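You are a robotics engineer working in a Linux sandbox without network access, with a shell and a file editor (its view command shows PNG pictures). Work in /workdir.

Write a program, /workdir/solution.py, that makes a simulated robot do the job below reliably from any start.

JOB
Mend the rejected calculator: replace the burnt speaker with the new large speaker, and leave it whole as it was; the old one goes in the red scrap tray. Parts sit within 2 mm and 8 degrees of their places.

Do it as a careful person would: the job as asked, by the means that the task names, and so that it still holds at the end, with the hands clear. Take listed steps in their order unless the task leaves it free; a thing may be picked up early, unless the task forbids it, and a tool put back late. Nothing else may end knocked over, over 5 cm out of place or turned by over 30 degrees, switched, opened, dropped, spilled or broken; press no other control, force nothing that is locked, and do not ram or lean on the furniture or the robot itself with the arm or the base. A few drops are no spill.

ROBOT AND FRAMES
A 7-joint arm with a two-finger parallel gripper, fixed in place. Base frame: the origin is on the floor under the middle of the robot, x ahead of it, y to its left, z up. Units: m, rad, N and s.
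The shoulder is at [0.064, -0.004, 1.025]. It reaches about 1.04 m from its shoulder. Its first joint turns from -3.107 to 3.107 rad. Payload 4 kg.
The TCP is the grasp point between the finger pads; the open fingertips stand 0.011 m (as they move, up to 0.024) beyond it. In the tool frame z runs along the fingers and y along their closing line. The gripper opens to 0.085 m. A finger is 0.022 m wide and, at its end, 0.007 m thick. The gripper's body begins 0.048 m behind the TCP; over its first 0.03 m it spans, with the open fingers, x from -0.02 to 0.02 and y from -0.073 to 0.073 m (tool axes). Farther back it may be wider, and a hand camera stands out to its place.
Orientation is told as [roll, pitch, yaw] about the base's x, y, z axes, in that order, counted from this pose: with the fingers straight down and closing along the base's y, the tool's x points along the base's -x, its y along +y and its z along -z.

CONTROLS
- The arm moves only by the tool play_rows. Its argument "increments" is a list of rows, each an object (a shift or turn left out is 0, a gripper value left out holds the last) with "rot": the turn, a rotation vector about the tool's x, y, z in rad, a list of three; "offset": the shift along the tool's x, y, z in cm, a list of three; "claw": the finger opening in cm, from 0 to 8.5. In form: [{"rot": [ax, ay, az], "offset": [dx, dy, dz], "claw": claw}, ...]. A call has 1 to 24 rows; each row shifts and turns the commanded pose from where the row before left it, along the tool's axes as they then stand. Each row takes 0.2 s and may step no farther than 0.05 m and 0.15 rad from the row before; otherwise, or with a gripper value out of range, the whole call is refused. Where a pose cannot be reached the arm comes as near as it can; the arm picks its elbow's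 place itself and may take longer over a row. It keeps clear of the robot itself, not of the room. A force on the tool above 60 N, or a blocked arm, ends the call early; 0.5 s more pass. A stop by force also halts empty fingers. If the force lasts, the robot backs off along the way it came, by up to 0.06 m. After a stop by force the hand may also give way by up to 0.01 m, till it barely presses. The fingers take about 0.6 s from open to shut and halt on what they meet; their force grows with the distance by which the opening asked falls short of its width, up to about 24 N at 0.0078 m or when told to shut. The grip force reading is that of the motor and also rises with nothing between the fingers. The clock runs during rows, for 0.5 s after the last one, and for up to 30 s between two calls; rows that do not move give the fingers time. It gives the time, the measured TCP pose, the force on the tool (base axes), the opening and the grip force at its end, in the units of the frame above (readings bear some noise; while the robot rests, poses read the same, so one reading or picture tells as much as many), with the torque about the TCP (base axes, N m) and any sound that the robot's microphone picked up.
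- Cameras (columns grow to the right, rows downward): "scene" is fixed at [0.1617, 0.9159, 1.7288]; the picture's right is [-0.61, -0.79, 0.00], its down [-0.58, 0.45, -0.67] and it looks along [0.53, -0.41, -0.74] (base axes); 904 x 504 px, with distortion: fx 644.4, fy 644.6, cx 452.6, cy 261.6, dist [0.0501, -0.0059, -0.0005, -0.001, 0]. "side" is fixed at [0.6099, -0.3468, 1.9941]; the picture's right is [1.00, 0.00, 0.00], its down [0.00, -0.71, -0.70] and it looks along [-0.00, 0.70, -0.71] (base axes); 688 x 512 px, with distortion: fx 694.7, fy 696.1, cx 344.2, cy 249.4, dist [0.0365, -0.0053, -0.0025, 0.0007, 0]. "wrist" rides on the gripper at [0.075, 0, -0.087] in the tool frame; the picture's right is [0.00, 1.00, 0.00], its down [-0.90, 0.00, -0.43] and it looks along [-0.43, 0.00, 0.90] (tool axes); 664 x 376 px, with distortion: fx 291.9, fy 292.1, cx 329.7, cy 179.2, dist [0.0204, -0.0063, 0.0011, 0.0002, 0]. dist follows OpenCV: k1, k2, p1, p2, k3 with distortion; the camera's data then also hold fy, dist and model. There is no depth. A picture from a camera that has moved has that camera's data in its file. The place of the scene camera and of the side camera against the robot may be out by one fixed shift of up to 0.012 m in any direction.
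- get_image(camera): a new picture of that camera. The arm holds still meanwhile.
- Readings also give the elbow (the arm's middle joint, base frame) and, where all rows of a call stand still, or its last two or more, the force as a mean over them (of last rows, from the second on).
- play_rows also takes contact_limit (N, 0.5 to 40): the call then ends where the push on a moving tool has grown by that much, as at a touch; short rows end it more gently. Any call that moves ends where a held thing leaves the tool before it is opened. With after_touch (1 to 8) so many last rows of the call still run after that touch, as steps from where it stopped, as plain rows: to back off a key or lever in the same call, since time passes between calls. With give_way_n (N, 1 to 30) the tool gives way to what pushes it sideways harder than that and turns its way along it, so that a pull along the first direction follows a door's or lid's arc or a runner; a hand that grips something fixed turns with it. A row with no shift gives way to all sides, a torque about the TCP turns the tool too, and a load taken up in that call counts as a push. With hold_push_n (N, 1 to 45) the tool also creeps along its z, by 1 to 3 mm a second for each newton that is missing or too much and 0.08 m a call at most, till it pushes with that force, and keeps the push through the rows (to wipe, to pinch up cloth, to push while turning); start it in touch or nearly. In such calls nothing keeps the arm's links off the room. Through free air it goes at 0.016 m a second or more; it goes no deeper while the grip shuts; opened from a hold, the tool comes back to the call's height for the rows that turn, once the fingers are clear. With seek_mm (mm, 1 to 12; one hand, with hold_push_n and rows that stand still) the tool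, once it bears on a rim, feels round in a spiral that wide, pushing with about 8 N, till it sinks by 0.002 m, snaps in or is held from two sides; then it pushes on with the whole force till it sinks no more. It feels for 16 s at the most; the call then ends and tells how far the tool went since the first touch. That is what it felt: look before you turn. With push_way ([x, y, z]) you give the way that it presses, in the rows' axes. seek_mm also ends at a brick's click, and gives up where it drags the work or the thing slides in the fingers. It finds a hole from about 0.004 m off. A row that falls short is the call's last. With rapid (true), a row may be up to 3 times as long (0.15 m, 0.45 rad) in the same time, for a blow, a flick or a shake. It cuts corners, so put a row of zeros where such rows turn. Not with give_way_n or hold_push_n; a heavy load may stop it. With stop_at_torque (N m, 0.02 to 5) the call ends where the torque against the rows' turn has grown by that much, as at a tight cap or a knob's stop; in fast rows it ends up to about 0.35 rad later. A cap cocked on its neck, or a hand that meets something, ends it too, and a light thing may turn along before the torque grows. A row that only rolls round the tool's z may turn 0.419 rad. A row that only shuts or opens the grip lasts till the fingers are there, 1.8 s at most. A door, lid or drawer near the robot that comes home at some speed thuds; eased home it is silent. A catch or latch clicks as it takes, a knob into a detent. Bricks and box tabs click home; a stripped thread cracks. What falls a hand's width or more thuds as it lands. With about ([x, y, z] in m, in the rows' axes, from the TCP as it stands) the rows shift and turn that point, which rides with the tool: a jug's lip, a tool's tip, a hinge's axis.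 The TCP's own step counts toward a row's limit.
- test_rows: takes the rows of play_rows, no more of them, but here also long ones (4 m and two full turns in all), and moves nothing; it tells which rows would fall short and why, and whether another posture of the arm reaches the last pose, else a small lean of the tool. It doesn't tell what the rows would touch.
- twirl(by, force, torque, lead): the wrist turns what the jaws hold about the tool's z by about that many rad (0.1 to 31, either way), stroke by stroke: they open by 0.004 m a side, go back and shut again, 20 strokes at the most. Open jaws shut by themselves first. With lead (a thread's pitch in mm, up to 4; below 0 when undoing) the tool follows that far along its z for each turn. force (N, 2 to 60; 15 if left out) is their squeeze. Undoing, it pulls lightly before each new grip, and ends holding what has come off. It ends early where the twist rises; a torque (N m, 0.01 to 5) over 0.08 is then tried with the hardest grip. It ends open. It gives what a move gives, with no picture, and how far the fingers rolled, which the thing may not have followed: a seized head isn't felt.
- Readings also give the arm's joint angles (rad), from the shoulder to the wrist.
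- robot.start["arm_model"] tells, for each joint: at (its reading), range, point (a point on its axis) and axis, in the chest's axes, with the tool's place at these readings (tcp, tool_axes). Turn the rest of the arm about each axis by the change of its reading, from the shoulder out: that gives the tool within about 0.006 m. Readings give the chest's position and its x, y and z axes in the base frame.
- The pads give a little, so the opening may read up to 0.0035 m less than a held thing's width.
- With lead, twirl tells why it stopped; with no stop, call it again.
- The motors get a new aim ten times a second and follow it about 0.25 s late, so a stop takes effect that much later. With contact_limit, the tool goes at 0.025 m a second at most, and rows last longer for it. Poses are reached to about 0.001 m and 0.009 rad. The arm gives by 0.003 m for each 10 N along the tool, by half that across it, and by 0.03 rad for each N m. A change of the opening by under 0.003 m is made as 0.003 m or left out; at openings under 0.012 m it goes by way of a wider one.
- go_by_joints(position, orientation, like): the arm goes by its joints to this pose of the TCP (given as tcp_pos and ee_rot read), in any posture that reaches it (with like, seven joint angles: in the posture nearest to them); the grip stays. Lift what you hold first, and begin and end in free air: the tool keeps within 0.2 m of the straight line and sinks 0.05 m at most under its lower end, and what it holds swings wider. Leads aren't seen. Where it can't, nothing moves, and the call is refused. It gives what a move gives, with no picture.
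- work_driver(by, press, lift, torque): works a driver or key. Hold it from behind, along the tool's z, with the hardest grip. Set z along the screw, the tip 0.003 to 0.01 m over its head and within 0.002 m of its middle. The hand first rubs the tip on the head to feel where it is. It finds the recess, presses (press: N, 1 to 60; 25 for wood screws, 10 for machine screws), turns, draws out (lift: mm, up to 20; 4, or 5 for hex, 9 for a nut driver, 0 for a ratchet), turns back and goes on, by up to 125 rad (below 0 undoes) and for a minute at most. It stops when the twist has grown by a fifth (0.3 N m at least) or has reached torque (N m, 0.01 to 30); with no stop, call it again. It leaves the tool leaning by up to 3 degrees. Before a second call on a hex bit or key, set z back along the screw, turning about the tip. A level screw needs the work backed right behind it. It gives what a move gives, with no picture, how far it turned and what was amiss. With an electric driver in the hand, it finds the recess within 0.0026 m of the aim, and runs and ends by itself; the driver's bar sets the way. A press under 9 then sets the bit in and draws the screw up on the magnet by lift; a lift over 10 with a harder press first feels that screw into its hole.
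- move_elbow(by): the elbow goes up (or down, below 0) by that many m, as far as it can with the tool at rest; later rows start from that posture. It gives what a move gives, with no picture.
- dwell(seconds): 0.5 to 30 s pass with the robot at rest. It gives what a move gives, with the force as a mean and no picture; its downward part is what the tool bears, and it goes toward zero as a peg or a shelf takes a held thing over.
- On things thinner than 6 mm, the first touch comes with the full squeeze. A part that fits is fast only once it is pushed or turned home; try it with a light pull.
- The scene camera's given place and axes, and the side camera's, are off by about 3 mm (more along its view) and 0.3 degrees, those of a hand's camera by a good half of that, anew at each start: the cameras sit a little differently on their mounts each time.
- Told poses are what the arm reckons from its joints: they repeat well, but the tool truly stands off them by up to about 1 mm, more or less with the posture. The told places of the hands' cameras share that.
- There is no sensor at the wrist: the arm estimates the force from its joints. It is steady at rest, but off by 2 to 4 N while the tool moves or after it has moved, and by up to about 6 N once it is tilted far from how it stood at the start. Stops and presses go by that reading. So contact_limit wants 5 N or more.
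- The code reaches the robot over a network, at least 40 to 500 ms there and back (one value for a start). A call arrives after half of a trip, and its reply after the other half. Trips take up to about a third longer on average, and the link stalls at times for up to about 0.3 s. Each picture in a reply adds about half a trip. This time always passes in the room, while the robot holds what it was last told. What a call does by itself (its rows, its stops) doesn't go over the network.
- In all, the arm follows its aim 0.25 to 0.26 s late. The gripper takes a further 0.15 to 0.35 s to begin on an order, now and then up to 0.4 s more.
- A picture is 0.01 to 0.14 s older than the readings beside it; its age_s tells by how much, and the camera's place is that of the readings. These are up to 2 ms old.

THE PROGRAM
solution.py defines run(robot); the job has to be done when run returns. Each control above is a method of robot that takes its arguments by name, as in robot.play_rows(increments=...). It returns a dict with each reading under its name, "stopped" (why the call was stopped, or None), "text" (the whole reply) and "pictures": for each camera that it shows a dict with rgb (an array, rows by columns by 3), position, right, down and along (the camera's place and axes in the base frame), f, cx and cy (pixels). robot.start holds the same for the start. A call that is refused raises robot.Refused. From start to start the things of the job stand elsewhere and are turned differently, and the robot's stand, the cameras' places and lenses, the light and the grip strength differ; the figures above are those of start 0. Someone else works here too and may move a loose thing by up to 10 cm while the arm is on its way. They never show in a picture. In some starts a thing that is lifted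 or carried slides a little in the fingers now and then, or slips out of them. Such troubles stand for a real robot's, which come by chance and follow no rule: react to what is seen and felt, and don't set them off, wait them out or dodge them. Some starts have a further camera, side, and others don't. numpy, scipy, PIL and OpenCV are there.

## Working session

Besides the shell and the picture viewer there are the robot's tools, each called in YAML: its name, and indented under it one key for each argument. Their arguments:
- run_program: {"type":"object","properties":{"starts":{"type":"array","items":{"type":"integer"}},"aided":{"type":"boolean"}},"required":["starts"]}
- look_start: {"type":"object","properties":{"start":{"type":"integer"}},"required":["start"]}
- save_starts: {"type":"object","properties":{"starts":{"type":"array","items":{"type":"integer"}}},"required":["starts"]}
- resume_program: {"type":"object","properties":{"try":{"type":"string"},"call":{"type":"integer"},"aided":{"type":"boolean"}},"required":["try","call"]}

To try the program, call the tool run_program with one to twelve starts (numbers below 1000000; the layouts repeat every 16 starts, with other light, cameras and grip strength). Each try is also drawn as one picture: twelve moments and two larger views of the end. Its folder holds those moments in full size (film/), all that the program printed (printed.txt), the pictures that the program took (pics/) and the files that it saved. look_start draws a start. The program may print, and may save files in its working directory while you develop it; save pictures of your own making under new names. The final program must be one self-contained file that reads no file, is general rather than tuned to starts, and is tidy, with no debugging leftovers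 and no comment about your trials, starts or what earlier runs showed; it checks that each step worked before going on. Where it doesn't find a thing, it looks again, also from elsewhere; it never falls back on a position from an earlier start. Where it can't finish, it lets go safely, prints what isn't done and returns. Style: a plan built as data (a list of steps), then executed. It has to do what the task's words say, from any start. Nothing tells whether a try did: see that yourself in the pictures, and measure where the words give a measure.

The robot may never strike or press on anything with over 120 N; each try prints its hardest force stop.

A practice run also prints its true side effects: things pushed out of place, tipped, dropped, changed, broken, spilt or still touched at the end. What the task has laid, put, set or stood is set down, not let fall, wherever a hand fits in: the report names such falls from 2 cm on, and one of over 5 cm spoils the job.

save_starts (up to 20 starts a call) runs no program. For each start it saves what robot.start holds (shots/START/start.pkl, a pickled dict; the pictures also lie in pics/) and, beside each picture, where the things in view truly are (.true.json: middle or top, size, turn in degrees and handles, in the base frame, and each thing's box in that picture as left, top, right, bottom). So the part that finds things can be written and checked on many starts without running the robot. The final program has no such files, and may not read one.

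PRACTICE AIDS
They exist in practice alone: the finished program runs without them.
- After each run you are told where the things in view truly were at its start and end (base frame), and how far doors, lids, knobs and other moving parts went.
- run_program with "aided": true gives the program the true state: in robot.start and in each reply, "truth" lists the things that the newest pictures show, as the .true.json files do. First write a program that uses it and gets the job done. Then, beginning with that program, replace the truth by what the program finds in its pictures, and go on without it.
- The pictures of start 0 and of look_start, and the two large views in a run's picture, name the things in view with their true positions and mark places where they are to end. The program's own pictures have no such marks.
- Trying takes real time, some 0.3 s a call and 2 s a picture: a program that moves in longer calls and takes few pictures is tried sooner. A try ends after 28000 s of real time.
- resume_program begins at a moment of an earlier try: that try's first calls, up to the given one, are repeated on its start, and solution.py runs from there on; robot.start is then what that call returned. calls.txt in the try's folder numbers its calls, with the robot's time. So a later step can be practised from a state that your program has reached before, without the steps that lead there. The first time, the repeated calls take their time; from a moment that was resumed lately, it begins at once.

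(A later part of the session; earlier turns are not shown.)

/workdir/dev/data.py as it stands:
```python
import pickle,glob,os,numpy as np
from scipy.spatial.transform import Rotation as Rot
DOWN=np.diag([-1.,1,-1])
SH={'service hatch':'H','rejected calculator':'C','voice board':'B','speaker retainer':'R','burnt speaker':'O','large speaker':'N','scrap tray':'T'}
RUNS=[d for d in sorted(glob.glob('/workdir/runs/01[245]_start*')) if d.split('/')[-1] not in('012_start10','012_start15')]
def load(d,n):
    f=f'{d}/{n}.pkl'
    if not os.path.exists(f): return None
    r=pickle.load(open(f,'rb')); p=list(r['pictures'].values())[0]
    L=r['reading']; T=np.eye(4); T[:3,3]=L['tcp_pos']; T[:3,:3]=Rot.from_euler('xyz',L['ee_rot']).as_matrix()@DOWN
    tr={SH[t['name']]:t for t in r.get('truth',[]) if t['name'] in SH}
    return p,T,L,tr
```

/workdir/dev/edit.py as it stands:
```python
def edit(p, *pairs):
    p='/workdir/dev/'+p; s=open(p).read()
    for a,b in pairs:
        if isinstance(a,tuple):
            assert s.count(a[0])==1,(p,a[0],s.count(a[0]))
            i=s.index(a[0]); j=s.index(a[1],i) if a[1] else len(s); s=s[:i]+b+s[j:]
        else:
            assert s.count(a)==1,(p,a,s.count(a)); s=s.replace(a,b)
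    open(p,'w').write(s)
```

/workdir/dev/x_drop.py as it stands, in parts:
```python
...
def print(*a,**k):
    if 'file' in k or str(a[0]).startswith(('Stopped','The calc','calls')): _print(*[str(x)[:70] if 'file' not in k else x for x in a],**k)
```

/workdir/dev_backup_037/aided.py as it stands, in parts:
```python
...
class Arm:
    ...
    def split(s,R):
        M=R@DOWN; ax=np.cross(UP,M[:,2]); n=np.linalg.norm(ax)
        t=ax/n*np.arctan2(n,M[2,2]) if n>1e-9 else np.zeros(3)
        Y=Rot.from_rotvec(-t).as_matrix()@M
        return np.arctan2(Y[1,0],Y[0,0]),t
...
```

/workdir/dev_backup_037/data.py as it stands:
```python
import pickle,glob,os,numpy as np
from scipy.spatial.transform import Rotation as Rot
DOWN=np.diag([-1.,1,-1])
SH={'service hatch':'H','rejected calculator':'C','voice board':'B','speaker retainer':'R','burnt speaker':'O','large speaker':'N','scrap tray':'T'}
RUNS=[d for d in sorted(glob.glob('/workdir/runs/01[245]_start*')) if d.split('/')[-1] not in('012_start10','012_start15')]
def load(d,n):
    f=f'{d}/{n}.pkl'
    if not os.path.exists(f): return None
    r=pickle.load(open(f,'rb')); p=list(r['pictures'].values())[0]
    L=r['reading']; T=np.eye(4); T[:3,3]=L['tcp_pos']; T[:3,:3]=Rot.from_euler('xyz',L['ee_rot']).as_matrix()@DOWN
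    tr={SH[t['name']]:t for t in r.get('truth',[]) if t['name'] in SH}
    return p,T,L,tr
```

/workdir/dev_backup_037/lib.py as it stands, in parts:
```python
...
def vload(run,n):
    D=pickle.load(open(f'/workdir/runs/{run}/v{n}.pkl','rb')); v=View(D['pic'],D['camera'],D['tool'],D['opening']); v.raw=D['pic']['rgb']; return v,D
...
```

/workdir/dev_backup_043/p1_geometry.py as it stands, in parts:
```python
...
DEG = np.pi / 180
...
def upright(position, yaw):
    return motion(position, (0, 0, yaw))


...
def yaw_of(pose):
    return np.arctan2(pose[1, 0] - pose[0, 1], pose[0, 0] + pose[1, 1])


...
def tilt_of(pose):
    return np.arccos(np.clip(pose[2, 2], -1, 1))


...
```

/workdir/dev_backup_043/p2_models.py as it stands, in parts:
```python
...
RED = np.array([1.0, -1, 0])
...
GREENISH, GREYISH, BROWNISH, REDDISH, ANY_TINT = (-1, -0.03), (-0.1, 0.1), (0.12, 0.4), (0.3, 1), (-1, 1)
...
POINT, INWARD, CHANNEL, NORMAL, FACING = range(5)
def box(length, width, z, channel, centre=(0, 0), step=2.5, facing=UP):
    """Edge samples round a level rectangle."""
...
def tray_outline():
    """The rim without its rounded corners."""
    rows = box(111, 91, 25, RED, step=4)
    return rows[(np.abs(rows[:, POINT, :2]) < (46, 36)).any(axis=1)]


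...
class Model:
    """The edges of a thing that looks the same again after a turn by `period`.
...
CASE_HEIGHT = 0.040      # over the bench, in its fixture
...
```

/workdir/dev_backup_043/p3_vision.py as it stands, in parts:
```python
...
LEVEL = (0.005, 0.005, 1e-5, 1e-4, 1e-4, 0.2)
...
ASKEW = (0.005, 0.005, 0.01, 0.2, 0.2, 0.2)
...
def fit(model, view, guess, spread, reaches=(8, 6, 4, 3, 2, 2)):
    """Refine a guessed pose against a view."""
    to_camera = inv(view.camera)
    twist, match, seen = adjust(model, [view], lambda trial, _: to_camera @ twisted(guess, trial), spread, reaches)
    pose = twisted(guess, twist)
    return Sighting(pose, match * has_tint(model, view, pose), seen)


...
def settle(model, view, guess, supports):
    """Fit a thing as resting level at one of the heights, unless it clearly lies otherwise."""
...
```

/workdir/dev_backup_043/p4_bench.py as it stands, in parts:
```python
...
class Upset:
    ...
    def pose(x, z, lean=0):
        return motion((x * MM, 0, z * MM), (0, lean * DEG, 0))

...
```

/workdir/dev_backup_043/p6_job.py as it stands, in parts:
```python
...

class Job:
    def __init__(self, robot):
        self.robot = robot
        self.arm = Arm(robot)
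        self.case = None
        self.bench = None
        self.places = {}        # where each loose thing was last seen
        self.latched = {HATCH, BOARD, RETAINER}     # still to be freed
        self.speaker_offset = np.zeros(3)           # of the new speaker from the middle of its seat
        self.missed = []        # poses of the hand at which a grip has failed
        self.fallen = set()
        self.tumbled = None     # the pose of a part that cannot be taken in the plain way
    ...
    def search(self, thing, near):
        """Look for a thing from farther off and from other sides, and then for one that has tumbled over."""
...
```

```bash
cd /workdir; awk '/STEP lay the/{f=1} /STEP put the new/{f=0} f' runs/044_start170/log.txt | cut -c1-150; python3 -m pyflakes --version; python3 -m flake8 --version; python3 -m pylint --version
```

```text
 99  141.3 STEP lay the burnt speaker in the scrap tray
100  142.9    arm (159.3,16.6,25.3 y-89.9 l0.2,0.2) lag 0.3 F[-1.1 -1.6  2.8] op 28.8 q7 0.33 dev 0.14  
101  146.2    arm (0.8,0.7,25.2 y-0.1 l0.1,-0.2) lag 0.2 F[ 0.7 -2.4  1.8] op 28.8 q7 1.56 dev 0.04  
102  146.2    look wrist 22
102  146.2  settle (0.7,1.5,-30.0 y-0.1 l0.0,-0.0) m 0.95 s 0.96
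102  146.2  resight burnt speaker True (0.7,1.5,-30.0 y-0.1 l0.0,-0.0) 
103  148.8    arm (0.5,1.8,-5.0 y-0.2 l0.1,-0.2) lag -0.7 F[ 0.6 -0.9  2.8] op 28.8 q7 1.56 dev 0.04  
104  148.8    look wrist 23
104  148.8  settle (0.6,1.5,-30.0 y-0.1 l0.0,-0.0) m 0.86 s 0.88
104  148.8  resight burnt speaker True (0.6,1.5,-30.0 y-0.1 l0.0,-0.0) 
104  148.8  grip burnt speaker (0.6,1.5,-24.3 y-0.1 l0.0,-0.0) w 18 op 29 plain 0.00 awk 0.00
105  151.0    arm (0.4,1.4,-24.4 y-0.2 l0.1,-0.2) lag -0.1 F[-0.1 -1.4  3.3] op 28.8 q7 1.56 dev 0.04  
106  152.3    arm (0.5,1.2,-24.1 y-0.2 l-0.0,-0.2) lag 0.2 F[-0.7 -2.3  3.6] op 18.0 q7 1.56 dev 0.04  
107  153.8    arm (0.8,1.9,17.8 y-0.2 l0.1,-0.2) lag 0.0 F[-1.6 -0.8  1.5] op 0.0 q7 1.56 dev 0.04  stopped in row 4: the held thing left the tool; th
107  153.8 EXC Dropped the burnt speaker slipped out of the fingers
108  154.9    arm (1.2,1.6,25.1 y-0.2 l0.1,-0.2) lag 0.1 F[-2.  -1.3  0.5] op 0.0 q7 1.56 dev 0.04  
109  156.3    arm (1.1,1.7,25.0 y-0.2 l0.1,-0.2) lag -0.0 F[-2.  -1.3  0.5] op 28.8 q7 1.56 dev 0.04  
110  157.4    arm (1.5,2.2,37.8 y-0.2 l0.1,-0.2) lag 0.2 F[-2.2 -0.1  1.6] op 28.8 q7 1.56 dev 0.04  
111  158.6    arm (1.3,2.2,37.7 y-0.2 l0.1,-0.2) lag 0.1 F[-2.2 -0.1  1.6] op 28.8 q7 1.56 dev 0.04  
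112  158.6    look wrist 24
112  158.6  settle (8.1,1.4,0.0 y-5.4 l0.0,-0.0) m 0.00 s 0.88
112  158.6  find (2.5,-0.1,-30.0 y103.6 l0.0,-0.0) m 0.73 s 0.93
112  158.6  resight burnt speaker False (2.5,-0.1,-30.0 y13.6 l0.0,-0.0) 
112  158.6 EXC Moved the burnt speaker is not where it was
113  160.9    arm (2.0,-0.0,25.5 y13.6 l0.2,-0.1) lag 0.5 F[ 0.1 -1.9  1.3] op 28.8 q7 1.78 dev 0.02  
114  160.9    look wrist 25
114  160.9  settle (2.6,0.4,-30.0 y13.8 l0.0,-0.0) m 0.67 s 0.96
114  160.9  find (-8.3,1.2,-12.6 y105.9 l11.8,10.3) m 0.55 s 0.92
114  160.9  resight burnt speaker True (2.6,0.4,-30.0 y13.8 l0.0,-0.0) 
115  164.2    arm (2.6,0.4,-4.4 y13.5 l0.2,-0.1) lag -0.1 F[ 0.  -1.5  1.7] op 28.8 q7 1.78 dev 0.02  
116  164.2    look wrist 26
116  164.2  settle (6.0,0.0,-32.0 y11.4 l-3.2,-7.2) m 0.77 s 0.92
116  164.2  find (6.5,0.1,-32.6 y101.3 l-2.9,-7.8) m 0.76 s 0.93
116  164.2  resight burnt speaker True (6.0,0.0,-32.0 y11.4 l-3.2,-7.2) 
116  164.2  grip burnt speaker (5.3,0.3,-26.3 y11.4 l-3.2,-7.2) w 18 op 29 plain 0.00 awk 0.60
117  167.0    arm (4.4,0.7,-22.6 y11.4 l-3.2,-7.2) lag 3.7 F[-0.7 -2.2  7.2] op 29.2 q7 1.67 dev -0.05  
118  169.1    arm (4.3,1.2,-22.0 y11.5 l-2.7,-7.1) lag 4.3 F[-1.2 -0.6  6.8] op 18.0 q7 1.68 dev -0.05  
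119  170.7    arm (4.9,-0.4,21.3 y11.5 l-3.0,-7.1) lag -0.8 F[-0.7  0.2  1.7] op 18.0 q7 1.68 dev -0.05  
120  173.5    arm (263.7,-35.9,22.2 y-14.0 l-0.1,-0.0) lag 0.0 F[ 0.8 -0.7  1.3] op 18.0 q7 1.73 dev 0.05  
121  173.5    look wrist 27
121  173.5  settle (263.4,-37.0,-41.3 y165.6 l-3.6,0.4) m 0.97 s 0.85
121  173.5  resight scrap tray True (263.4,-37.0,-41.3 y165.6 l-3.6,0.4) 
122  175.6    arm (263.6,-34.5,3.5 y-14.2 l-3.4,0.4) lag -0.2 F[-0.8 -1.   1.7] op 18.0 q7 1.72 dev 0.04  
123  175.6    look wrist 28
123  175.6  settle (263.8,-37.8,-41.0 y165.7 l-7.5,1.7) m 0.87 s 0.80
123  175.6  resight scrap tray True (263.8,-37.8,-41.0 y165.7 l-7.5,1.7) 
124  175.6    look wrist 29
124  175.6  infingers burnt speaker (260.5,-34.0,-0.6 y-14.0 l-3.5,0.1) m 0.67 held [-2.9  0.4 -4.5] [-0.  -0.3  0.2] 
125  177.8    arm (266.4,-37.4,-24.3 y-14.6 l-7.3,1.9) lag 0.2 F[ 0.7 -1.4  1.9] op 17.6 q7 1.71 dev 0.03  
126  179.0    arm (266.3,-37.3,-27.8 y-14.6 l-7.3,1.9) lag 0.7 F[-0.2 -1.5  3.3] op 17.6 q7 1.71 dev 0.03  
127  180.2    arm (266.5,-37.0,-27.9 y-14.6 l-7.1,2.0) lag 4.6 F[-2.2 -2.5  9.2] op 17.6 q7 1.71 dev 0.03  
127  180.2  sink 4.6
128  181.1    arm (266.5,-37.0,-27.8 y-14.6 l-7.1,2.0) lag 0.6 F[ 1.1 -0.7  3.7] op 17.6 q7 1.71 dev 0.03  
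129  182.4    arm (266.5,-37.5,-28.3 y-14.6 l-7.4,1.9) lag 0.1 F[-0.8 -1.8  3.6] op 29.2 q7 1.71 dev 0.03  
130  184.0    arm (267.0,-37.7,25.5 y-14.6 l-7.4,1.9) lag 0.5 F[ 0.  -0.6  2.5] op 29.6 q7 1.70 dev 0.02  
131  184.0    look wrist 30
131  184.0  settle (264.7,-32.9,-36.0 y-4.5 l0.0,-0.0) m 0.95 s 0.92
131  184.0  resight burnt speaker False (264.7,-32.9,-36.0 y-4.5 l0.0,-0.0) 
132  184.0    look wrist 31
132  184.0  settle (263.4,-36.5,-41.0 y165.5 l-0.3,-1.9) m 0.96 s 0.84
132  184.0  resight scrap tray True (263.4,-36.5,-41.0 y165.5 l-0.3,-1.9) 
python3.13: No module named pyflakes
python3.13: No module named flake8
python3.13: No module named pylint
```

```bash
cd /workdir; grep -h 'resight scrap tray' runs/044*/log.txt runs/040*/log.txt | awk '{print $7,$8,$9}' | sed 's/([^,]*,[^,]*,//' | awk '{print $1,$3}' | sort | uniq -c | sort -rn | head -40; cat dev/lib.py | head -40; cat dev/u9.py | head -40
```

```text
      7 -40.0 l0.0,0.0)
      5 -40.0 l-0.0,0.0)
      2 -40.0 l-0.0,-0.0)
      1 -42.0 l-0.1,-0.4)
      1 -41.8 l-0.1,0.0)
      1 -41.7 l0.2,-0.2)
      1 -41.7 l-0.2,-0.1)
      1 -41.7 l-0.0,-0.4)
      1 -41.6 l0.5,-0.1)
      1 -41.5 l0.5,-0.5)
      1 -41.5 l0.4,-0.4)
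      1 -41.5 l-0.3,-0.4)
      1 -41.4 l0.6,-0.2)
      1 -41.4 l0.4,-0.1)
      1 -41.4 l0.1,-0.3)
      1 -41.4 l-0.6,0.1)
      1 -41.4 l-0.6,0.0)
      1 -41.4 l-0.4,-0.1)
      1 -41.3 l0.7,-0.6)
      1 -41.3 l0.6,-0.1)
      1 -41.3 l-3.6,0.4)
      1 -41.3 l-1.2,-0.2)
      1 -41.3 l-0.2,-0.3)
      1 -41.2 l2.9,1.0)
      1 -41.2 l1.2,0.3)
      1 -41.2 l0.6,-2.4)
      1 -41.2 l0.3,0.0)
      1 -41.2 l-1.8,-0.5)
      1 -41.2 l-0.9,0.2)
      1 -41.2 l-0.6,0.1)
      1 -41.1 l0.6,-0.3)
      1 -41.1 l-0.7,-2.5)
      1 -41.1 l-0.6,-2.1)
      1 -41.0 l4.3,-1.4)
      1 -41.0 l0.5,-0.1)
      1 -41.0 l0.3,0.2)
      1 -41.0 l0.1,-0.7)
      1 -41.0 l-7.5,1.7)
      1 -41.0 l-1.0,0.3)
      1 -41.0 l-0.5,-0.3)
import glob,sys
sys.path.insert(0,'/workdir/dev')
for f in sorted(glob.glob('/workdir/dev/p[0-9]_*.py')): exec(compile(open(f).read(),f,'exec'))
from data import *
np.set_printoptions(precision=2,suppress=True,linewidth=200)
_s=pickle.load(open('/workdir/shots/1/start.pkl','rb'))
_T=motion(_s['tcp_pos']); _T[:3,:3]=Rot.from_euler('xyz',_s['ee_rot']).as_matrix()@DOWN
MOUNT=np.linalg.inv(_T)@camera_pose(_s['pictures']['wrist'])
def view(d,n,err=np.eye(4)):
    r=load(d,n)
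    if r is None: return None,None
    p,T,L,tr=r; c=camera_pose(p); v=View(p,c@err,c@np.linalg.inv(MOUNT),L['opening']); v.raw=p['rgb']; return v,tr
def tpose(t,top=False): return upright([*t['centre'][:2],t['foot_top_z'][1 if top else 0]],np.radians(t['yaw']))
def topdown(v,T,z,ur,vr,res):
    U,V=np.meshgrid(np.arange(ur[0],ur[1]+res/2,res),np.arange(vr[1],vr[0]-res/2,-res))
    c,ok=v.sample(carry(T,np.stack([U,V,U*0+z],-1)*MM)); return c,ok
def draw(v,items,sc=2,mask=False):
    im=cv2.resize(v.raw[:,:,::-1],None,fx=sc,fy=sc,interpolation=cv2.INTER_CUBIC); im=(255*(im/255.)**0.75).astype(np.uint8)
    if mask:
        U,V=np.meshgrid(np.arange(im.shape[1]),np.arange(im.shape[0])); px=(np.stack([U,V],-1)+0.5)/sc-0.5
        loc=np.concatenate([(px-v.centre)/v.focal,np.ones(U.shape+(1,))],-1)*0.3
        m=v.shows(loc,px).astype(np.uint8); im[cv2.morphologyEx(m,cv2.MORPH_GRADIENT,np.ones((2,2)))>0]=(255,0,255)
    for model,T in items:
        pl=np.linalg.inv(v.camera)@T; px=v.pixels(carry(pl,model.points)); sh,e,n,st=v.edges(model,pl,2)
        for a,s,b,w in zip(px,sh,e,st):
            if s: cv2.circle(im,tuple(np.round(((a+0.5)*sc-0.5)*16).astype(int)),20,(0,255,255) if w>0.5 and np.linalg.norm(a-b)<1 else (0,0,255),-1,cv2.LINE_AA,4)
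    return im
def sheet(ims,cols,name='z'):
    ims=list(ims); h=max(i.shape[0] for i in ims); w=max(i.shape[1] for i in ims)
    ims=[np.pad(i,((0,h-i.shape[0]),(0,w-i.shape[1]),(0,0))) for i in ims]
    while len(ims)%cols: ims.append(ims[0]*0)
    cv2.imwrite(f'/workdir/pics/{name}.png',np.vstack([np.hstack(ims[i:i+cols]) for i in range(0,len(ims),cols)]))

TH={'H':HATCH,'B':BOARD,'R':RETAINER,'O':BURNT_SPEAKER,'N':NEW_SPEAKER,'T':TRAY}
def moved(pose,shift): return motion(shift)@pose
def vload(run,n):
    D=pickle.load(open(f'/workdir/runs/{run}/v{n}.pkl','rb')); v=View(D['pic'],D['camera'],D['tool'],D['opening']); v.raw=D['pic']['rgb']; return v,D
def vall(pat):
    import os,re
    for d in sorted(glob.glob('/workdir/runs/'+pat)):
import sys
exec(open('/workdir/dev/lib.py').read())
import time,re
PART={p.name:p for p in (HATCH,BOARD,RETAINER,BURNT_SPEAKER,NEW_SPEAKER)}
class FakeRobot: pass
def fakejob(run,n):
    D=vload(run,n)[1]; j=Job.__new__(Job); r=FakeRobot(); r.start=pickle.load(open('/workdir/shots/1/start.pkl','rb'))
    Job.__init__(j,r); j.case=D['case']; TH={**PART,TRAY.name:TRAY}; j.places={TH[k]:p for k,p in D['places'].items()}
    m=next(m for m in range(3,20) if vload(run,m)[1]['step'].startswith('find the tray'))
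    P=vload(run,m+3)[1]['places']
    j.bench=Bench(j.case,[vload(run,k)[0] for k in (m,m+1,m+2)],{TH[k]:P[k] for k in ('scrap tray','new speaker')}); return j
rel=lambda j,P:(lambda E:f"({E[0,3]*1e3:.0f},{E[1,3]*1e3:.0f},{E[2,3]*1e3:.0f} y{yaw_of(levelled(E))/DEG:.0f} t{tilt_of(E)/DEG:.0f})")(inv(j.case)@P)
def searches(pat,word='tumbled?'):
    for d in sorted(glob.glob('/workdir/runs/'+pat)):
        for l in open(d+'/log.txt'):
            w=l.split()
            if w[2]=='look': n=int(w[4])
            if w[2]==word: yield d.split('/')[-1],n
def part_of(D): return next(p for k,p in PART.items() if k in D['step'])
def views_of(run,n,k):
    VD=[vload(run,m) for m in range(n-k+1,n+1)]
    for v,D in VD: v.case=D['case']
    return [v for v,_ in VD],VD[0][1]
```

```bash
cd /workdir; cat > dev/t_tray.py <<'E'
exec(open('/workdir/dev/u9.py').read())
V=[]
for pat in ('044*','040*'):
    for d in sorted(glob.glob('/workdir/runs/'+pat)):
        n=None
        for l in open(d+'/log.txt'):
            w=l.split()
            if w[2]=='look': n=int(w[4])
            if w[2]=='resight' and w[3]=='scrap':
                v,D=vload(d.split('/')[-1],n); V.append((v,D,'near'))
        for n in range(3,9):
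            v,D=vload(d.split('/')[-1],n)
            if D['step'].startswith('find the tray'):
                D2=vload(d.split('/')[-1],10)[1]; D['places']=D2['places']; V.append((v,D,'far'))
def outline(L,W,z):
    rows=box(L,W,z,RED,step=4); return rows[(np.abs(rows[:,POINT,:2])<(46,36)).any(axis=1)]
for L,W,z in [(111,91,25),(111,91,24),(111,91,23.5),(110,90,25),(110.4,90.4,25),(110.4,90.4,24.5),(110.4,90.4,24),(110,90,24),(109.6,89.6,25)]:
    m=Model(np.pi,REDDISH,outline(L,W,z)); S={'near':[],'far':[]}; A=[]
    for v,D,k in V:
        zt=D['case'][2,3]-CASE_HEIGHT; g=D['places']['scrap tray']; g=upright((*g[:2,3],zt),yaw_of(g))
        s=fit(m,v,g,LEVEL,(5,4,3,2,2)); a=fit(m,v,g,ASKEW)
        if s.seen>0.5 and a.score>0.6: S[k].append(s.score); A.append(a.score>s.score+0.1)
    print(L,W,z,{k:(len(x),np.round(np.percentile(x,[0,10,50]),2)) for k,x in S.items()},'askew wins',sum(A))
E
python3 dev/t_tray.py
```

```text
111 91 25 {'near': (72, array([0.52, 0.56, 0.71])), 'far': (48, array([0.64, 0.86, 0.99]))} askew wins 64
111 91 24 {'near': (72, array([0.61, 0.78, 0.95])), 'far': (48, array([0.77, 0.97, 1.  ]))} askew wins 18
111 91 23.5 {'near': (72, array([0.61, 0.71, 0.91])), 'far': (48, array([0.66, 0.97, 1.  ]))} askew wins 25
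110 90 25 {'near': (72, array([0.61, 0.74, 0.94])), 'far': (48, array([0.5 , 0.97, 1.  ]))} askew wins 21
110.4 90.4 25 {'near': (72, array([0.71, 0.77, 0.96])), 'far': (48, array([0.6 , 0.96, 1.  ]))} askew wins 19
110.4 90.4 24.5 {'near': (72, array([0.6 , 0.74, 0.95])), 'far': (48, array([0.51, 0.97, 1.  ]))} askew wins 18
110.4 90.4 24 {'near': (72, array([0.58, 0.62, 0.87])), 'far': (48, array([0.5 , 0.95, 1.  ]))} askew wins 31
110 90 24 {'near': (72, array([0.48, 0.58, 0.72])), 'far': (48, array([0.5 , 0.89, 1.  ]))} askew wins 66
109.6 89.6 25 {'near': (72, array([0.55, 0.62, 0.86])), 'far': (48, array([0.5, 0.9, 1. ]))} askew wins 37
```

```bash
cd /workdir; python3 - <<'E'
s=open('/workdir/dev/t_tray.py').read()
s=s[:s.index('for L,W,z in')]+'''
for L,W,z in [(110.4,90.4,25),(110.6,90.6,24.5),(111,91,24)]:
    m=Model(np.pi,REDDISH,outline(L,W,z)); out=[]
    for v,D,k in V:
        zt=D['case'][2,3]-CASE_HEIGHT; g=D['places']['scrap tray']; g=upright((*g[:2,3],zt),yaw_of(g))
        s=settle(m,v,g,[zt])
        if s.seen>0.5 and s.score>0.6 and tilt_of(s.pose)>0.001: out.append(f"{(s.pose[2,3]-zt)*1e3:.1f}/{tilt_of(s.pose)/DEG:.1f}")
    print(L,W,z,*out)
'''
exec(s)
E
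```

```text
110.4 90.4 25 -0.5/0.6 1.6/2.8 0.9/0.6 0.8/0.7 1.0/0.6 7.8/4.6 0.3/1.2 1.3/4.2 0.2/2.3 0.2/1.1 0.5/1.1 0.4/1.1 0.7/1.1 0.5/0.8 0.2/0.7 -0.1/4.1
110.6 90.6 24.5 1.4/2.7 1.2/0.6 1.0/0.7 1.2/0.5 7.8/4.5 0.6/1.2 0.4/2.4 0.5/1.0 0.7/1.0 0.7/1.0 0.9/1.0 0.7/0.7 0.5/0.7 0.1/4.3
111 91 24 1.1/0.5 1.0/0.7 1.1/0.5 7.3/4.6 0.6/1.1 1.6/4.4 0.2/2.4 0.5/1.0 0.8/0.9 0.6/1.0 0.9/1.0 0.7/0.6 0.5/0.6 0.0/4.6
```

```bash
cd /workdir; python3 - <<'E'
exec(open('/workdir/dev/edit.py').read())
edit('p2_models.py',("box(111, 91, 25, RED, step=4)","box(110.4, 90.4, 25, RED, step=4)"))
edit('p6_job.py',("class Job:\n","class Job:\n    \"\"\"What is known of the bench, and the steps that work on it. A step that fails can be begun again.\"\"\"\n\n"))
E
dev/build.sh; python3 - <<'E'
import ast,re,collections
src=open('/workdir/solution.py').read(); t=ast.parse(src)
loads=collections.Counter()
for n in ast.walk(t):
    if isinstance(n,ast.Name) and isinstance(n.ctx,ast.Load): loads[n.id]+=1
    if isinstance(n,ast.Attribute) and isinstance(n.ctx,ast.Load): loads[n.attr]+=1
defs=[]
for n in ast.walk(t):
    if isinstance(n,(ast.FunctionDef,ast.ClassDef)): defs.append(n.name)
    if isinstance(n,ast.Name) and isinstance(n.ctx,ast.Store): defs.append(n.id)
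    if isinstance(n,ast.Attribute) and isinstance(n.ctx,ast.Store): defs.append(n.attr)
    if isinstance(n,ast.alias): defs.append((n.asname or n.name))
print('unused',sorted({d for d in defs if not loads[d]}))
for f in ast.walk(t):
    if isinstance(f,ast.FunctionDef):
        L={n.id for n in ast.walk(f) if isinstance(n,ast.Name) and isinstance(n.ctx,ast.Load)}
        S={n.id for n in ast.walk(f) if isinstance(n,ast.Name) and isinstance(n.ctx,ast.Store)}|{a.arg for a in f.args.args}
        u=S-L-{'_','self'}
        if u: print(f.name,u)
print('long',[i+1 for i,l in enumerate(src.splitlines()) if len(l)>120],'trail',[i+1 for i,l in enumerate(src.splitlines()) if l!=l.rstrip()])
print([l.strip() for l in src.splitlines() if re.search(r'(?i)\b(trial|try|tries|start|run|earlier|truth|open\(|debug|seed)',l)])
print('blank3',[m.start() for m in re.finditer(r'\n\n\n\n',src)])
E
```

```text
1612 ../solution.py
unused ['_', 'run']
candidates {'score'}
long [] trail []
['def gaps(trial):', 'np.sum((view.pixels(carry(placing(trial, view), model.points)) - pixels) * normal, axis=1)', 'twist, match, seen = adjust(model, [view], lambda trial, _: to_camera @ twisted(guess, trial), spread, reaches)', '"""The poses that are not close to an earlier one."""', 'twist, match, seen = adjust(model, views, lambda trial, view: inv(view.camera) @ twisted(guess, trial),', 'def clutter_between(self, start, end):', 'x, y, _ = (end - start)[:3, 3]', 'lane = upright((start + end)[:3, 3] / 2, np.arctan2(y, x))', 'self.reading = robot.start', 'self.shoulder = robot.start["chest position"] + np.array(robot.start["chest axes"]).T @ SHOULDER', 'self.told_mount = inv(self.pose @ HAND) @ camera_pose(robot.start["pictures"]["wrist"])', 'start, target = self.aim, self.within_reach(target)', 'shift, lean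 = target[:3, 3] - start[:3, 3], lean_of(target) - lean_of(start)', 'spin = self.wrist_angle(target) - self.wrist_angle(start) + wrapped(self.bearing(target) - self.bearing(start))', 'way = [tipped(upright(start[:3, 3] + done * shift, yaw_of(start) + done * spin), lean_of(start) + done * lean)', 'halt = reading["stopped"] or next((key for key in reading if key.startswith("out of reach")), None)', 'try:', "TRIAL_LIFT = 0.007                                      # less than the height of the fixture's walls", 'pictures = self.robot.start["pictures"]', 'A second round starts from the middles of the best ones of the first."""', 'case = best_of([fit(CASE, view, raised(self.case, lift), IN_FIXTURE) for lift in (0, TRIAL_LIFT)]).pose', 'return case[2, 3] < self.case[2, 3] + TRIAL_LIFT / 2 and (self.arm.click == "pop" or rise > TRIAL_LIFT / 2)', 'best = differential_evolution(cost, bounds, strategy="rand1bin", maxiter=120, polish=False, seed=self.attempt)', 'start = self.arm.aim', 'if self.arm.click == "pop" or self.arm.pose[2, 3] > start[2, 3] + 0.004:', 'self.arm.move(start @ motion((0, push + pull / 4, pull)), step=0.004)', 'self.arm.move(raised(start, max(TRIAL_LIFT, pull if self.arm.click == "pop" else 0)), pause=1)', 'self.arm.move(start, step=0.004)', '"""Where the part lands on a pin or rim, lift it and try a little to the side.', 'try:', 'def run(robot):', 'try:']
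blank3 []
```

```bash
cd /workdir; for d in runs/*; do n=${d##*start}; if [ "$n" -ge 100 ] 2>/dev/null && [ -f $d/printed.txt ]; then o=$(grep -E "not where|slipped|moved" $d/printed.txt | sed 's/.*: the //; s/ is not where it was/:moved/; s/ slipped out of the fingers/:slip/' | tr '\n' ',' | cut -c1-150); [ -n "$o" ] && echo "${d##*/} $o"; fi; done
```

```text
017_start102 retainer:slip,
018_start101 voice board:slip,
018_start103 hatch:slip,
019_start107 voice board:slip,
020_start111 find the calculator: it found no way there; nothing moved,
020_start117 retainer:slip,retainer:slip,
027_start123 voice board:slip,
028_start123 voice board:moved,
029_start123 voice board:slip,voice board:slip,voice board:moved,
030_start123 voice board:moved,
036_start134 retainer:slip,retainer:moved,retainer:slip,retainer:moved,
036_start136 new speaker:moved,
036_start145 new speaker:slip,new speaker:moved,new speaker:moved,
037_start146 hatch:slip,hatch:moved,hatch:moved,retainer:moved,voice board:slip,
037_start147 new speaker:moved,
037_start157 hatch:slip,hatch:moved,
040_start161 new speaker:moved,
044_start170 burnt speaker:slip,burnt speaker:moved,new speaker:slip,new speaker:moved,
044_start175 voice board:moved,
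```

run_program:
  starts: [182,183,184,185,186,187,188,189,190,191,192,193]

```text
start 182: the program ran to its end; ended at 296 s after 209 calls; force stops 0; side effects: none; picture: runs/045_start182/film.png
truly, at the start (base frame, m): large speaker middle [0.52, 0.276, 0.767], turned -174.0 degrees; service hatch middle [0.463, 0.449, 0.804], turned -45.0 degrees; red scrap tray top [0.63, 0.329, 0.764], turned -173.0 degrees; scrap tray middle [0.63, 0.329, 0.772], turned -173.0 degrees
truly, at the end (base frame, m): large speaker middle [0.463, 0.448, 0.777], turned -90.0 degrees; service hatch middle [0.463, 0.449, 0.804], turned -45.0 degrees; burnt speaker middle [0.629, 0.33, 0.771], turned -38.0 degrees; red scrap tray top [0.63, 0.329, 0.764], turned -173.0 degrees; rejected calculator middle [0.463, 0.449, 0.783], turned -45.0 degrees; scrap tray middle [0.63, 0.329, 0.772], turned -173.0 degrees; marker pen middle [0.643, 0.573, 0.769], turned -39.0 degrees; hand brush middle [0.7, 0.417, 0.799], turned -42.0 degrees; cross screwdriver middle [0.693, 0.623, 0.775], turned -49.0 degrees; pliers middle [0.745, 0.672, 0.768], turned -37.0 degrees; desk fan vanes middle [0.501, 0.842, 1.025], turned to 0.0 degrees (shut 0.0, open 180.0); desk fan speed dial middle [0.473, 0.837, 0.807], turned to 0.0 degrees (shut 0.0, open 120.0); desk fan middle [0.542, 0.85, 0.959], turned -80.0 degrees
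truly, parts that move: desk fan vanes turns from 0 (shut) to 180 (open) degrees: 0 at the start, 0 to 0 on the way, 0 at the end; desk fan speed dial turns from 0 (shut) to 120 (open) degrees: 0 at the start, 0 to 0 on the way, 0 at the end; top drawer unit drawer slides from 0 (shut) to 455 (open) mm: 0 at the start, 0 to 0 on the way, 0 at the end
The calculator has its new speaker and is whole again; the burnt one is in the scrap tray.

start 183: the program ran to its end; ended at 345 s after 216 calls; force stops 0; side effects: none; picture: runs/045_start183/film.png
truly, at the start (base frame, m): large speaker middle [0.601, 0.352, 0.767], turned 114.0 degrees; service hatch middle [0.534, 0.52, 0.804], turned -45.0 degrees; red scrap tray top [0.703, 0.424, 0.764], turned -49.0 degrees
truly, at the end (base frame, m): large speaker middle [0.534, 0.52, 0.777], turned 135.0 degrees; service hatch middle [0.534, 0.52, 0.804], turned -45.0 degrees; burnt speaker middle [0.701, 0.424, 0.771], turned -49.0 degrees; red scrap tray top [0.703, 0.424, 0.764], turned -49.0 degrees; rejected calculator middle [0.534, 0.52, 0.783], turned -45.0 degrees; scrap tray middle [0.703, 0.424, 0.772], turned -49.0 degrees; marker pen middle [0.714, 0.644, 0.769], turned -39.0 degrees; hand brush middle [0.771, 0.488, 0.799], turned -42.0 degrees; cross screwdriver middle [0.763, 0.693, 0.775], turned -49.0 degrees; pliers middle [0.816, 0.743, 0.768], turned -37.0 degrees; desk fan vanes middle [0.572, 0.913, 1.025], turned to 0.0 degrees (shut 0.0, open 180.0); desk fan speed dial middle [0.543, 0.908, 0.807], turned to 0.0 degrees (shut 0.0, open 120.0); desk fan middle [0.613, 0.92, 0.959], turned -80.0 degrees
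truly, parts that move: desk fan vanes turns from 0 (shut) to 180 (open) degrees: 0 at the start, 0 to 0 on the way, 0 at the end; desk fan speed dial turns from 0 (shut) to 120 (open) degrees: 0 at the start, 0 to 0 on the way, 0 at the end; top drawer unit drawer slides from 0 (shut) to 455 (open) mm: 0 at the start, 0 to 0 on the way, 0 at the end
The calculator has its new speaker and is whole again; the burnt one is in the scrap tray.

start 184: the program ran to its end; ended at 253 s after 218 calls; force stops 0; side effects: none; picture: runs/045_start184/film.png
truly, at the start (base frame, m): large speaker middle [0.543, 0.315, 0.767], turned -105.0 degrees; service hatch middle [0.428, 0.414, 0.804], turned -45.0 degrees; red scrap tray top [0.62, 0.235, 0.764], turned -26.0 degrees; red reject bin middle [0.106, 0.742, 0.822], turned -45.0 degrees
truly, at the end (base frame, m): large speaker middle [0.427, 0.414, 0.777], turned -91.0 degrees; service hatch middle [0.428, 0.414, 0.804], turned -45.0 degrees; burnt speaker middle [0.62, 0.235, 0.771], turned -26.0 degrees; red scrap tray top [0.62, 0.235, 0.764], turned -26.0 degrees; rejected calculator middle [0.428, 0.414, 0.783], turned -45.0 degrees; marker pen middle [0.608, 0.537, 0.769], turned -39.0 degrees; hand brush middle [0.665, 0.382, 0.799], turned -42.0 degrees; scrap tray middle [0.62, 0.235, 0.772], turned -26.0 degrees; cross screwdriver middle [0.658, 0.587, 0.775], turned -49.0 degrees; pliers middle [0.71, 0.637, 0.768], turned -37.0 degrees; desk fan vanes middle [0.466, 0.807, 1.025], turned to 0.0 degrees (shut 0.0, open 180.0); desk fan speed dial middle [0.438, 0.802, 0.807], turned to 0.0 degrees (shut 0.0, open 120.0); desk fan middle [0.507, 0.814, 0.959], turned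 -80.0 degrees
truly, parts that move: desk fan vanes turns from 0 (shut) to 180 (open) degrees: 0 at the start, 0 to 0 on the way, 0 at the end; desk fan speed dial turns from 0 (shut) to 120 (open) degrees: 0 at the start, 0 to 0 on the way, 0 at the end
The calculator has its new speaker and is whole again; the burnt one is in the scrap tray.

start 185: the program ran to its end; ended at 293 s after 215 calls; force stops 0; side effects: none; picture: runs/045_start185/film.png
truly, at the start (base frame, m): large speaker middle [0.525, 0.361, 0.767], turned -32.0 degrees; service hatch middle [0.463, 0.52, 0.804], turned -45.0 degrees; red scrap tray top [0.642, 0.405, 0.764], turned -60.0 degrees
truly, at the end (base frame, m): large speaker middle [0.464, 0.52, 0.777], turned 0.0 degrees; service hatch middle [0.464, 0.52, 0.804], turned -45.0 degrees; burnt speaker middle [0.64, 0.406, 0.771], turned -61.0 degrees; red scrap tray top [0.642, 0.405, 0.764], turned -60.0 degrees; rejected calculator middle [0.464, 0.52, 0.783], turned -45.0 degrees; scrap tray middle [0.642, 0.405, 0.772], turned -60.0 degrees; marker pen middle [0.643, 0.643, 0.769], turned -39.0 degrees; hand brush middle [0.7, 0.488, 0.799], turned -42.0 degrees; cross screwdriver middle [0.693, 0.693, 0.775], turned -49.0 degrees; pliers middle [0.746, 0.743, 0.768], turned -37.0 degrees; desk fan vanes middle [0.501, 0.913, 1.025], turned to 0.0 degrees (shut 0.0, open 180.0); desk fan speed dial middle [0.473, 0.908, 0.807], turned to 0.0 degrees (shut 0.0, open 120.0); desk fan middle [0.542, 0.92, 0.959], turned -80.0 degrees
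truly, parts that move: desk fan vanes turns from 0 (shut) to 180 (open) degrees: 0 at the start, 0 to 0 on the way, 0 at the end; desk fan speed dial turns from 0 (shut) to 120 (open) degrees: 0 at the start, 0 to 0 on the way, 0 at the end; top drawer unit drawer slides from 0 (shut) to 455 (open) mm: 0 at the start, 0 to 0 on the way, 0 at the end
The calculator has its new speaker and is whole again; the burnt one is in the scrap tray.

start 186: the program ran to its end; ended at 324 s after 213 calls; force stops 0; side effects: none; picture: runs/045_start186/film.png
truly, at the start (base frame, m): large speaker middle [0.565, 0.343, 0.767], turned -70.0 degrees; service hatch middle [0.498, 0.485, 0.804], turned -45.0 degrees; red scrap tray top [0.659, 0.272, 0.764], turned -59.0 degrees; scrap tray middle [0.659, 0.272, 0.772], turned -59.0 degrees
truly, at the end (base frame, m): large speaker middle [0.498, 0.484, 0.777], turned -45.0 degrees; service hatch middle [0.498, 0.484, 0.804], turned -45.0 degrees; burnt speaker middle [0.659, 0.273, 0.771], turned -59.0 degrees; red scrap tray top [0.659, 0.272, 0.764], turned -59.0 degrees; rejected calculator middle [0.498, 0.484, 0.783], turned -45.0 degrees; marker pen middle [0.679, 0.608, 0.769], turned -39.0 degrees; hand brush middle [0.735, 0.453, 0.799], turned -42.0 degrees; scrap tray middle [0.659, 0.272, 0.772], turned -59.0 degrees; cross screwdriver middle [0.728, 0.658, 0.775], turned -49.0 degrees; pliers middle [0.781, 0.708, 0.768], turned -37.0 degrees; desk fan vanes middle [0.536, 0.878, 1.025], turned to 0.0 degrees (shut 0.0, open 180.0); desk fan speed dial middle [0.508, 0.873, 0.807], turned to 0.0 degrees (shut 0.0, open 120.0); desk fan middle [0.577, 0.885, 0.959], turned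 -80.0 degrees
truly, parts that move: desk fan vanes turns from 0 (shut) to 180 (open) degrees: 0 at the start, 0 to 0 on the way, 0 at the end; desk fan speed dial turns from 0 (shut) to 120 (open) degrees: 0 at the start, 0 to 0 on the way, 0 at the end; top drawer unit drawer slides from 0 (shut) to 455 (open) mm: 0 at the start, 0 to 0 on the way, 0 at the end
The calculator has its new speaker and is whole again; the burnt one is in the scrap tray.

start 187: the program ran to its end; ended at 291 s after 233 calls; force stops 0; side effects: none; picture: runs/045_start187/film.png
truly, at the start (base frame, m): large speaker middle [0.553, 0.381, 0.767], turned -6.0 degrees; service hatch middle [0.498, 0.555, 0.804], turned -45.0 degrees; red scrap tray top [0.696, 0.406, 0.764], turned -71.0 degrees
truly, at the end (base frame, m): large speaker middle [0.499, 0.555, 0.777], turned 44.0 degrees; service hatch middle [0.499, 0.555, 0.804], turned -45.0 degrees; burnt speaker middle [0.696, 0.407, 0.771], turned -25.0 degrees; red scrap tray top [0.696, 0.406, 0.764], turned -71.0 degrees; rejected calculator middle [0.499, 0.555, 0.783], turned -45.0 degrees; marker pen middle [0.679, 0.679, 0.769], turned -39.0 degrees; hand brush middle [0.735, 0.523, 0.799], turned -42.0 degrees; scrap tray middle [0.696, 0.406, 0.772], turned -71.0 degrees; cross screwdriver middle [0.728, 0.729, 0.775], turned -49.0 degrees; pliers middle [0.781, 0.779, 0.768], turned -37.0 degrees; desk fan vanes middle [0.536, 0.948, 1.025], turned to 0.0 degrees (shut 0.0, open 180.0); desk fan speed dial middle [0.508, 0.943, 0.807], turned to 0.0 degrees (shut 0.0, open 120.0); desk fan middle [0.577, 0.956, 0.959], turned -80.0 degrees
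truly, parts that move: desk fan vanes turns from 0 (shut) to 180 (open) degrees: 0 at the start, 0 to 0 on the way, 0 at the end; desk fan speed dial turns from 0 (shut) to 120 (open) degrees: 0 at the start, 0 to 0 on the way, 0 at the end
take the hatch off: the hatch slipped out of the fingers
take the hatch off: the hatch is not where it was
The calculator has its new speaker and is whole again; the burnt one is in the scrap tray.

start 188: the program ran to its end; ended at 311 s after 228 calls; force stops 0; side effects: none; picture: runs/045_start188/film.png
truly, at the start (base frame, m): large speaker middle [0.523, 0.384, 0.767], turned -47.0 degrees; service hatch middle [0.569, 0.485, 0.804], turned -45.0 degrees; red scrap tray top [0.678, 0.358, 0.764], turned -38.0 degrees; scrap tray middle [0.678, 0.358, 0.772], turned -38.0 degrees
truly, at the end (base frame, m): large speaker middle [0.569, 0.484, 0.777], turned 51.0 degrees; service hatch middle [0.569, 0.485, 0.804], turned -45.0 degrees; burnt speaker middle [0.677, 0.36, 0.771], turned -30.0 degrees; red scrap tray top [0.678, 0.358, 0.764], turned -38.0 degrees; rejected calculator middle [0.569, 0.485, 0.783], turned -45.0 degrees; scrap tray middle [0.678, 0.358, 0.772], turned -38.0 degrees; marker pen middle [0.749, 0.608, 0.769], turned -39.0 degrees; hand brush middle [0.806, 0.453, 0.799], turned -42.0 degrees; cross screwdriver middle [0.799, 0.658, 0.775], turned -49.0 degrees; pliers middle [0.851, 0.708, 0.768], turned -37.0 degrees; desk fan vanes middle [0.607, 0.878, 1.025], turned to 0.0 degrees (shut 0.0, open 180.0); desk fan speed dial middle [0.579, 0.873, 0.807], turned to 0.0 degrees (shut 0.0, open 120.0); desk fan middle [0.648, 0.885, 0.959], turned -80.0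 degrees
truly, parts that move: desk fan vanes turns from 0 (shut) to 180 (open) degrees: 0 at the start, 0 to 0 on the way, 0 at the end; desk fan speed dial turns from 0 (shut) to 120 (open) degrees: 0 at the start, 0 to 0 on the way, 0 at the end
put the retainer back: the retainer is not where it was
The calculator has its new speaker and is whole again; the burnt one is in the scrap tray.

start 189: the program ran to its end; ended at 301 s after 230 calls; force stops 0; side effects: none; picture: runs/045_start189/film.png
truly, at the start (base frame, m): large speaker middle [0.495, 0.362, 0.767], turned -90.0 degrees; service hatch middle [0.392, 0.449, 0.804], turned -45.0 degrees; red scrap tray top [0.562, 0.278, 0.764], turned 25.0 degrees; rejected calculator middle [0.392, 0.449, 0.783], turned -45.0 degrees; red reject bin middle [0.07, 0.778, 0.822], turned -45.0 degrees
truly, at the end (base frame, m): large speaker middle [0.392, 0.449, 0.777], turned -90.0 degrees; service hatch middle [0.392, 0.449, 0.804], turned -45.0 degrees; burnt speaker middle [0.565, 0.281, 0.771], turned -64.0 degrees; red scrap tray top [0.562, 0.278, 0.764], turned 25.0 degrees; rejected calculator middle [0.392, 0.449, 0.783], turned -45.0 degrees; marker pen middle [0.573, 0.573, 0.769], turned -39.0 degrees; hand brush middle [0.629, 0.417, 0.799], turned -42.0 degrees; scrap tray middle [0.562, 0.278, 0.772], turned 25.0 degrees; cross screwdriver middle [0.622, 0.622, 0.775], turned -49.0 degrees; pliers middle [0.675, 0.672, 0.768], turned -37.0 degrees; desk fan vanes middle [0.43, 0.842, 1.025], turned to 0.0 degrees (shut 0.0, open 180.0); desk fan speed dial middle [0.402, 0.837, 0.807], turned to 0.0 degrees (shut 0.0, open 120.0); desk fan middle [0.471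, 0.85, 0.959], turned -80.0 degrees
truly, parts that move: desk fan vanes turns from 0 (shut) to 180 (open) degrees: 0 at the start, 0 to 0 on the way, 0 at the end; desk fan speed dial turns from 0 (shut) to 120 (open) degrees: 0 at the start, 0 to 0 on the way, 0 at the end
put the new speaker in: the new speaker is not where it was
The calculator has its new speaker and is whole again; the burnt one is in the scrap tray.

start 190: the program ran to its end; ended at 345 s after 213 calls; force stops 0; side effects: none; picture: runs/045_start190/film.png
truly, at the start (base frame, m): large speaker middle [0.497, 0.344, 0.767], turned 161.0 degrees; service hatch middle [0.499, 0.484, 0.804], turned -45.0 degrees; red scrap tray top [0.623, 0.314, 0.764], turned -79.0 degrees; rejected calculator middle [0.499, 0.484, 0.783], turned -45.0 degrees
truly, at the end (base frame, m): large speaker middle [0.498, 0.484, 0.777], turned -135.0 degrees; service hatch middle [0.498, 0.484, 0.804], turned -45.0 degrees; burnt speaker middle [0.622, 0.314, 0.771], turned -35.0 degrees; red scrap tray top [0.623, 0.314, 0.764], turned -79.0 degrees; rejected calculator middle [0.498, 0.484, 0.783], turned -45.0 degrees; scrap tray middle [0.623, 0.314, 0.772], turned -79.0 degrees; marker pen middle [0.679, 0.608, 0.769], turned -39.0 degrees; hand brush middle [0.736, 0.452, 0.799], turned -42.0 degrees; cross screwdriver middle [0.728, 0.658, 0.775], turned -49.0 degrees; pliers middle [0.781, 0.708, 0.768], turned -37.0 degrees; desk fan vanes middle [0.537, 0.877, 1.025], turned to 0.0 degrees (shut 0.0, open 180.0); desk fan speed dial middle [0.508, 0.873, 0.807], turned to 0.0 degrees (shut 0.0, open 120.0); desk fan middle [0.578, 0.885, 0.959], turned -80.0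 degrees
truly, parts that move: desk fan vanes turns from 0 (shut) to 180 (open) degrees: 0 at the start, 0 to 0 on the way, 0 at the end; desk fan speed dial turns from 0 (shut) to 120 (open) degrees: 0 at the start, 0 to 0 on the way, 0 at the end; top drawer unit drawer slides from 0 (shut) to 455 (open) mm: 0 at the start, 0 to 0 on the way, 0 at the end
The calculator has its new speaker and is whole again; the burnt one is in the scrap tray.

start 191: the program ran to its end; ended at 267 s after 229 calls; force stops 0; side effects: none; picture: runs/045_start191/film.png
truly, at the start (base frame, m): large speaker middle [0.383, 0.45, 0.767], turned 50.0 degrees; service hatch middle [0.463, 0.52, 0.804], turned -45.0 degrees; red scrap tray top [0.537, 0.359, 0.764], turned -45.0 degrees; scrap tray middle [0.537, 0.359, 0.772], turned -45.0 degrees; rejected calculator middle [0.463, 0.52, 0.783], turned -45.0 degrees
truly, at the end (base frame, m): large speaker middle [0.462, 0.519, 0.777], turned 135.0 degrees; service hatch middle [0.463, 0.519, 0.804], turned -45.0 degrees; burnt speaker middle [0.536, 0.359, 0.771], turned -45.0 degrees; red scrap tray top [0.537, 0.359, 0.764], turned -45.0 degrees; rejected calculator middle [0.463, 0.519, 0.783], turned -45.0 degrees; scrap tray middle [0.537, 0.359, 0.772], turned -45.0 degrees; marker pen middle [0.643, 0.643, 0.769], turned -39.0 degrees; hand brush middle [0.7, 0.488, 0.799], turned -42.0 degrees; cross screwdriver middle [0.693, 0.693, 0.775], turned -49.0 degrees; pliers middle [0.746, 0.743, 0.768], turned -37.0 degrees; desk fan vanes middle [0.501, 0.913, 1.025], turned to 0.0 degrees (shut 0.0, open 180.0); desk fan speed dial middle [0.473, 0.908, 0.807], turned to 0.0 degrees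 (shut 0.0, open 120.0); desk fan middle [0.542, 0.92, 0.959], turned -80.0 degrees
truly, parts that move: desk fan vanes turns from 0 (shut) to 180 (open) degrees: 0 at the start, 0 to 0 on the way, 0 at the end; desk fan speed dial turns from 0 (shut) to 120 (open) degrees: 0 at the start, 0 to 0 on the way, 0 at the end; top drawer unit drawer slides from 0 (shut) to 455 (open) mm: 0 at the start, 0 to 0 on the way, 0 at the end
put the new speaker in: the new speaker slipped out of the fingers
put the new speaker in: the new speaker is not where it was
The calculator has its new speaker and is whole again; the burnt one is in the scrap tray.

start 192: the program ran to its end; ended at 291 s after 213 calls; force stops 0; side effects: none; picture: runs/045_start192/film.png
truly, at the start (base frame, m): large speaker middle [0.501, 0.382, 0.767], turned -126.0 degrees; service hatch middle [0.463, 0.52, 0.804], turned -45.0 degrees; red scrap tray top [0.643, 0.385, 0.764], turned -67.0 degrees
truly, at the end (base frame, m): large speaker middle [0.463, 0.519, 0.777], turned -45.0 degrees; service hatch middle [0.463, 0.519, 0.804], turned -45.0 degrees; burnt speaker middle [0.643, 0.386, 0.771], turned -67.0 degrees; red scrap tray top [0.643, 0.385, 0.764], turned -67.0 degrees; rejected calculator middle [0.463, 0.519, 0.783], turned -45.0 degrees; marker pen middle [0.643, 0.644, 0.769], turned -39.0 degrees; scrap tray middle [0.643, 0.385, 0.772], turned -67.0 degrees; hand brush middle [0.7, 0.488, 0.799], turned -42.0 degrees; cross screwdriver middle [0.693, 0.693, 0.775], turned -49.0 degrees; pliers middle [0.745, 0.743, 0.768], turned -37.0 degrees; desk fan vanes middle [0.501, 0.913, 1.025], turned to 0.0 degrees (shut 0.0, open 180.0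); desk fan speed dial middle [0.473, 0.908, 0.807], turned to 0.0 degrees (shut 0.0, open 120.0); desk fan middle [0.542, 0.92, 0.959], turned -80.0 degrees
truly, parts that move: desk fan vanes turns from 0 (shut) to 180 (open) degrees: 0 at the start, 0 to 0 on the way, 0 at the end; desk fan speed dial turns from 0 (shut) to 120 (open) degrees: 0 at the start, 0 to 0 on the way, 0 at the end; top drawer unit drawer slides from 0 (shut) to 455 (open) mm: 0 at the start, 0 to 0 on the way, 0 at the end
The calculator has its new speaker and is whole again; the burnt one is in the scrap tray.

start 193: the program ran to its end; ended at 310 s after 215 calls; force stops 0; side effects: none; picture: runs/045_start193/film.png
truly, at the start (base frame, m): large speaker middle [0.623, 0.212, 0.767], turned -28.0 degrees; service hatch middle [0.534, 0.379, 0.804], turned -45.0 degrees; red scrap tray top [0.718, 0.144, 0.764], turned -72.0 degrees
truly, at the end (base frame, m): large speaker middle [0.534, 0.378, 0.777], turned -45.0 degrees; service hatch middle [0.534, 0.378, 0.804], turned -45.0 degrees; burnt speaker middle [0.717, 0.143, 0.771], turned -27.0 degrees; red scrap tray top [0.718, 0.144, 0.764], turned -72.0 degrees; rejected calculator middle [0.534, 0.378, 0.783], turned -45.0 degrees; marker pen middle [0.714, 0.502, 0.769], turned -39.0 degrees; hand brush middle [0.771, 0.347, 0.799], turned -42.0 degrees; cross screwdriver middle [0.763, 0.552, 0.775], turned -49.0 degrees; scrap tray middle [0.718, 0.144, 0.772], turned -72.0 degrees; pliers middle [0.816, 0.602, 0.768], turned -37.0 degrees; desk fan vanes middle [0.572, 0.772, 1.025], turned to 0.0 degrees (shut 0.0, open 180.0); desk fan speed dial middle [0.544, 0.767, 0.807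], turned to 0.0 degrees (shut 0.0, open 120.0); desk fan middle [0.613, 0.779, 0.959], turned -80.0 degrees
truly, parts that move: desk fan vanes turns from 0 (shut) to 180 (open) degrees: 0 at the start, 0 to 0 on the way, 0 at the end; desk fan speed dial turns from 0 (shut) to 120 (open) degrees: 0 at the start, 0 to 0 on the way, 0 at the end; top drawer unit drawer slides from 0 (shut) to 455 (open) mm: 0 at the start, 0 to 0 on the way, 0 at the end
The calculator has its new speaker and is whole again; the burnt one is in the scrap tray.
```

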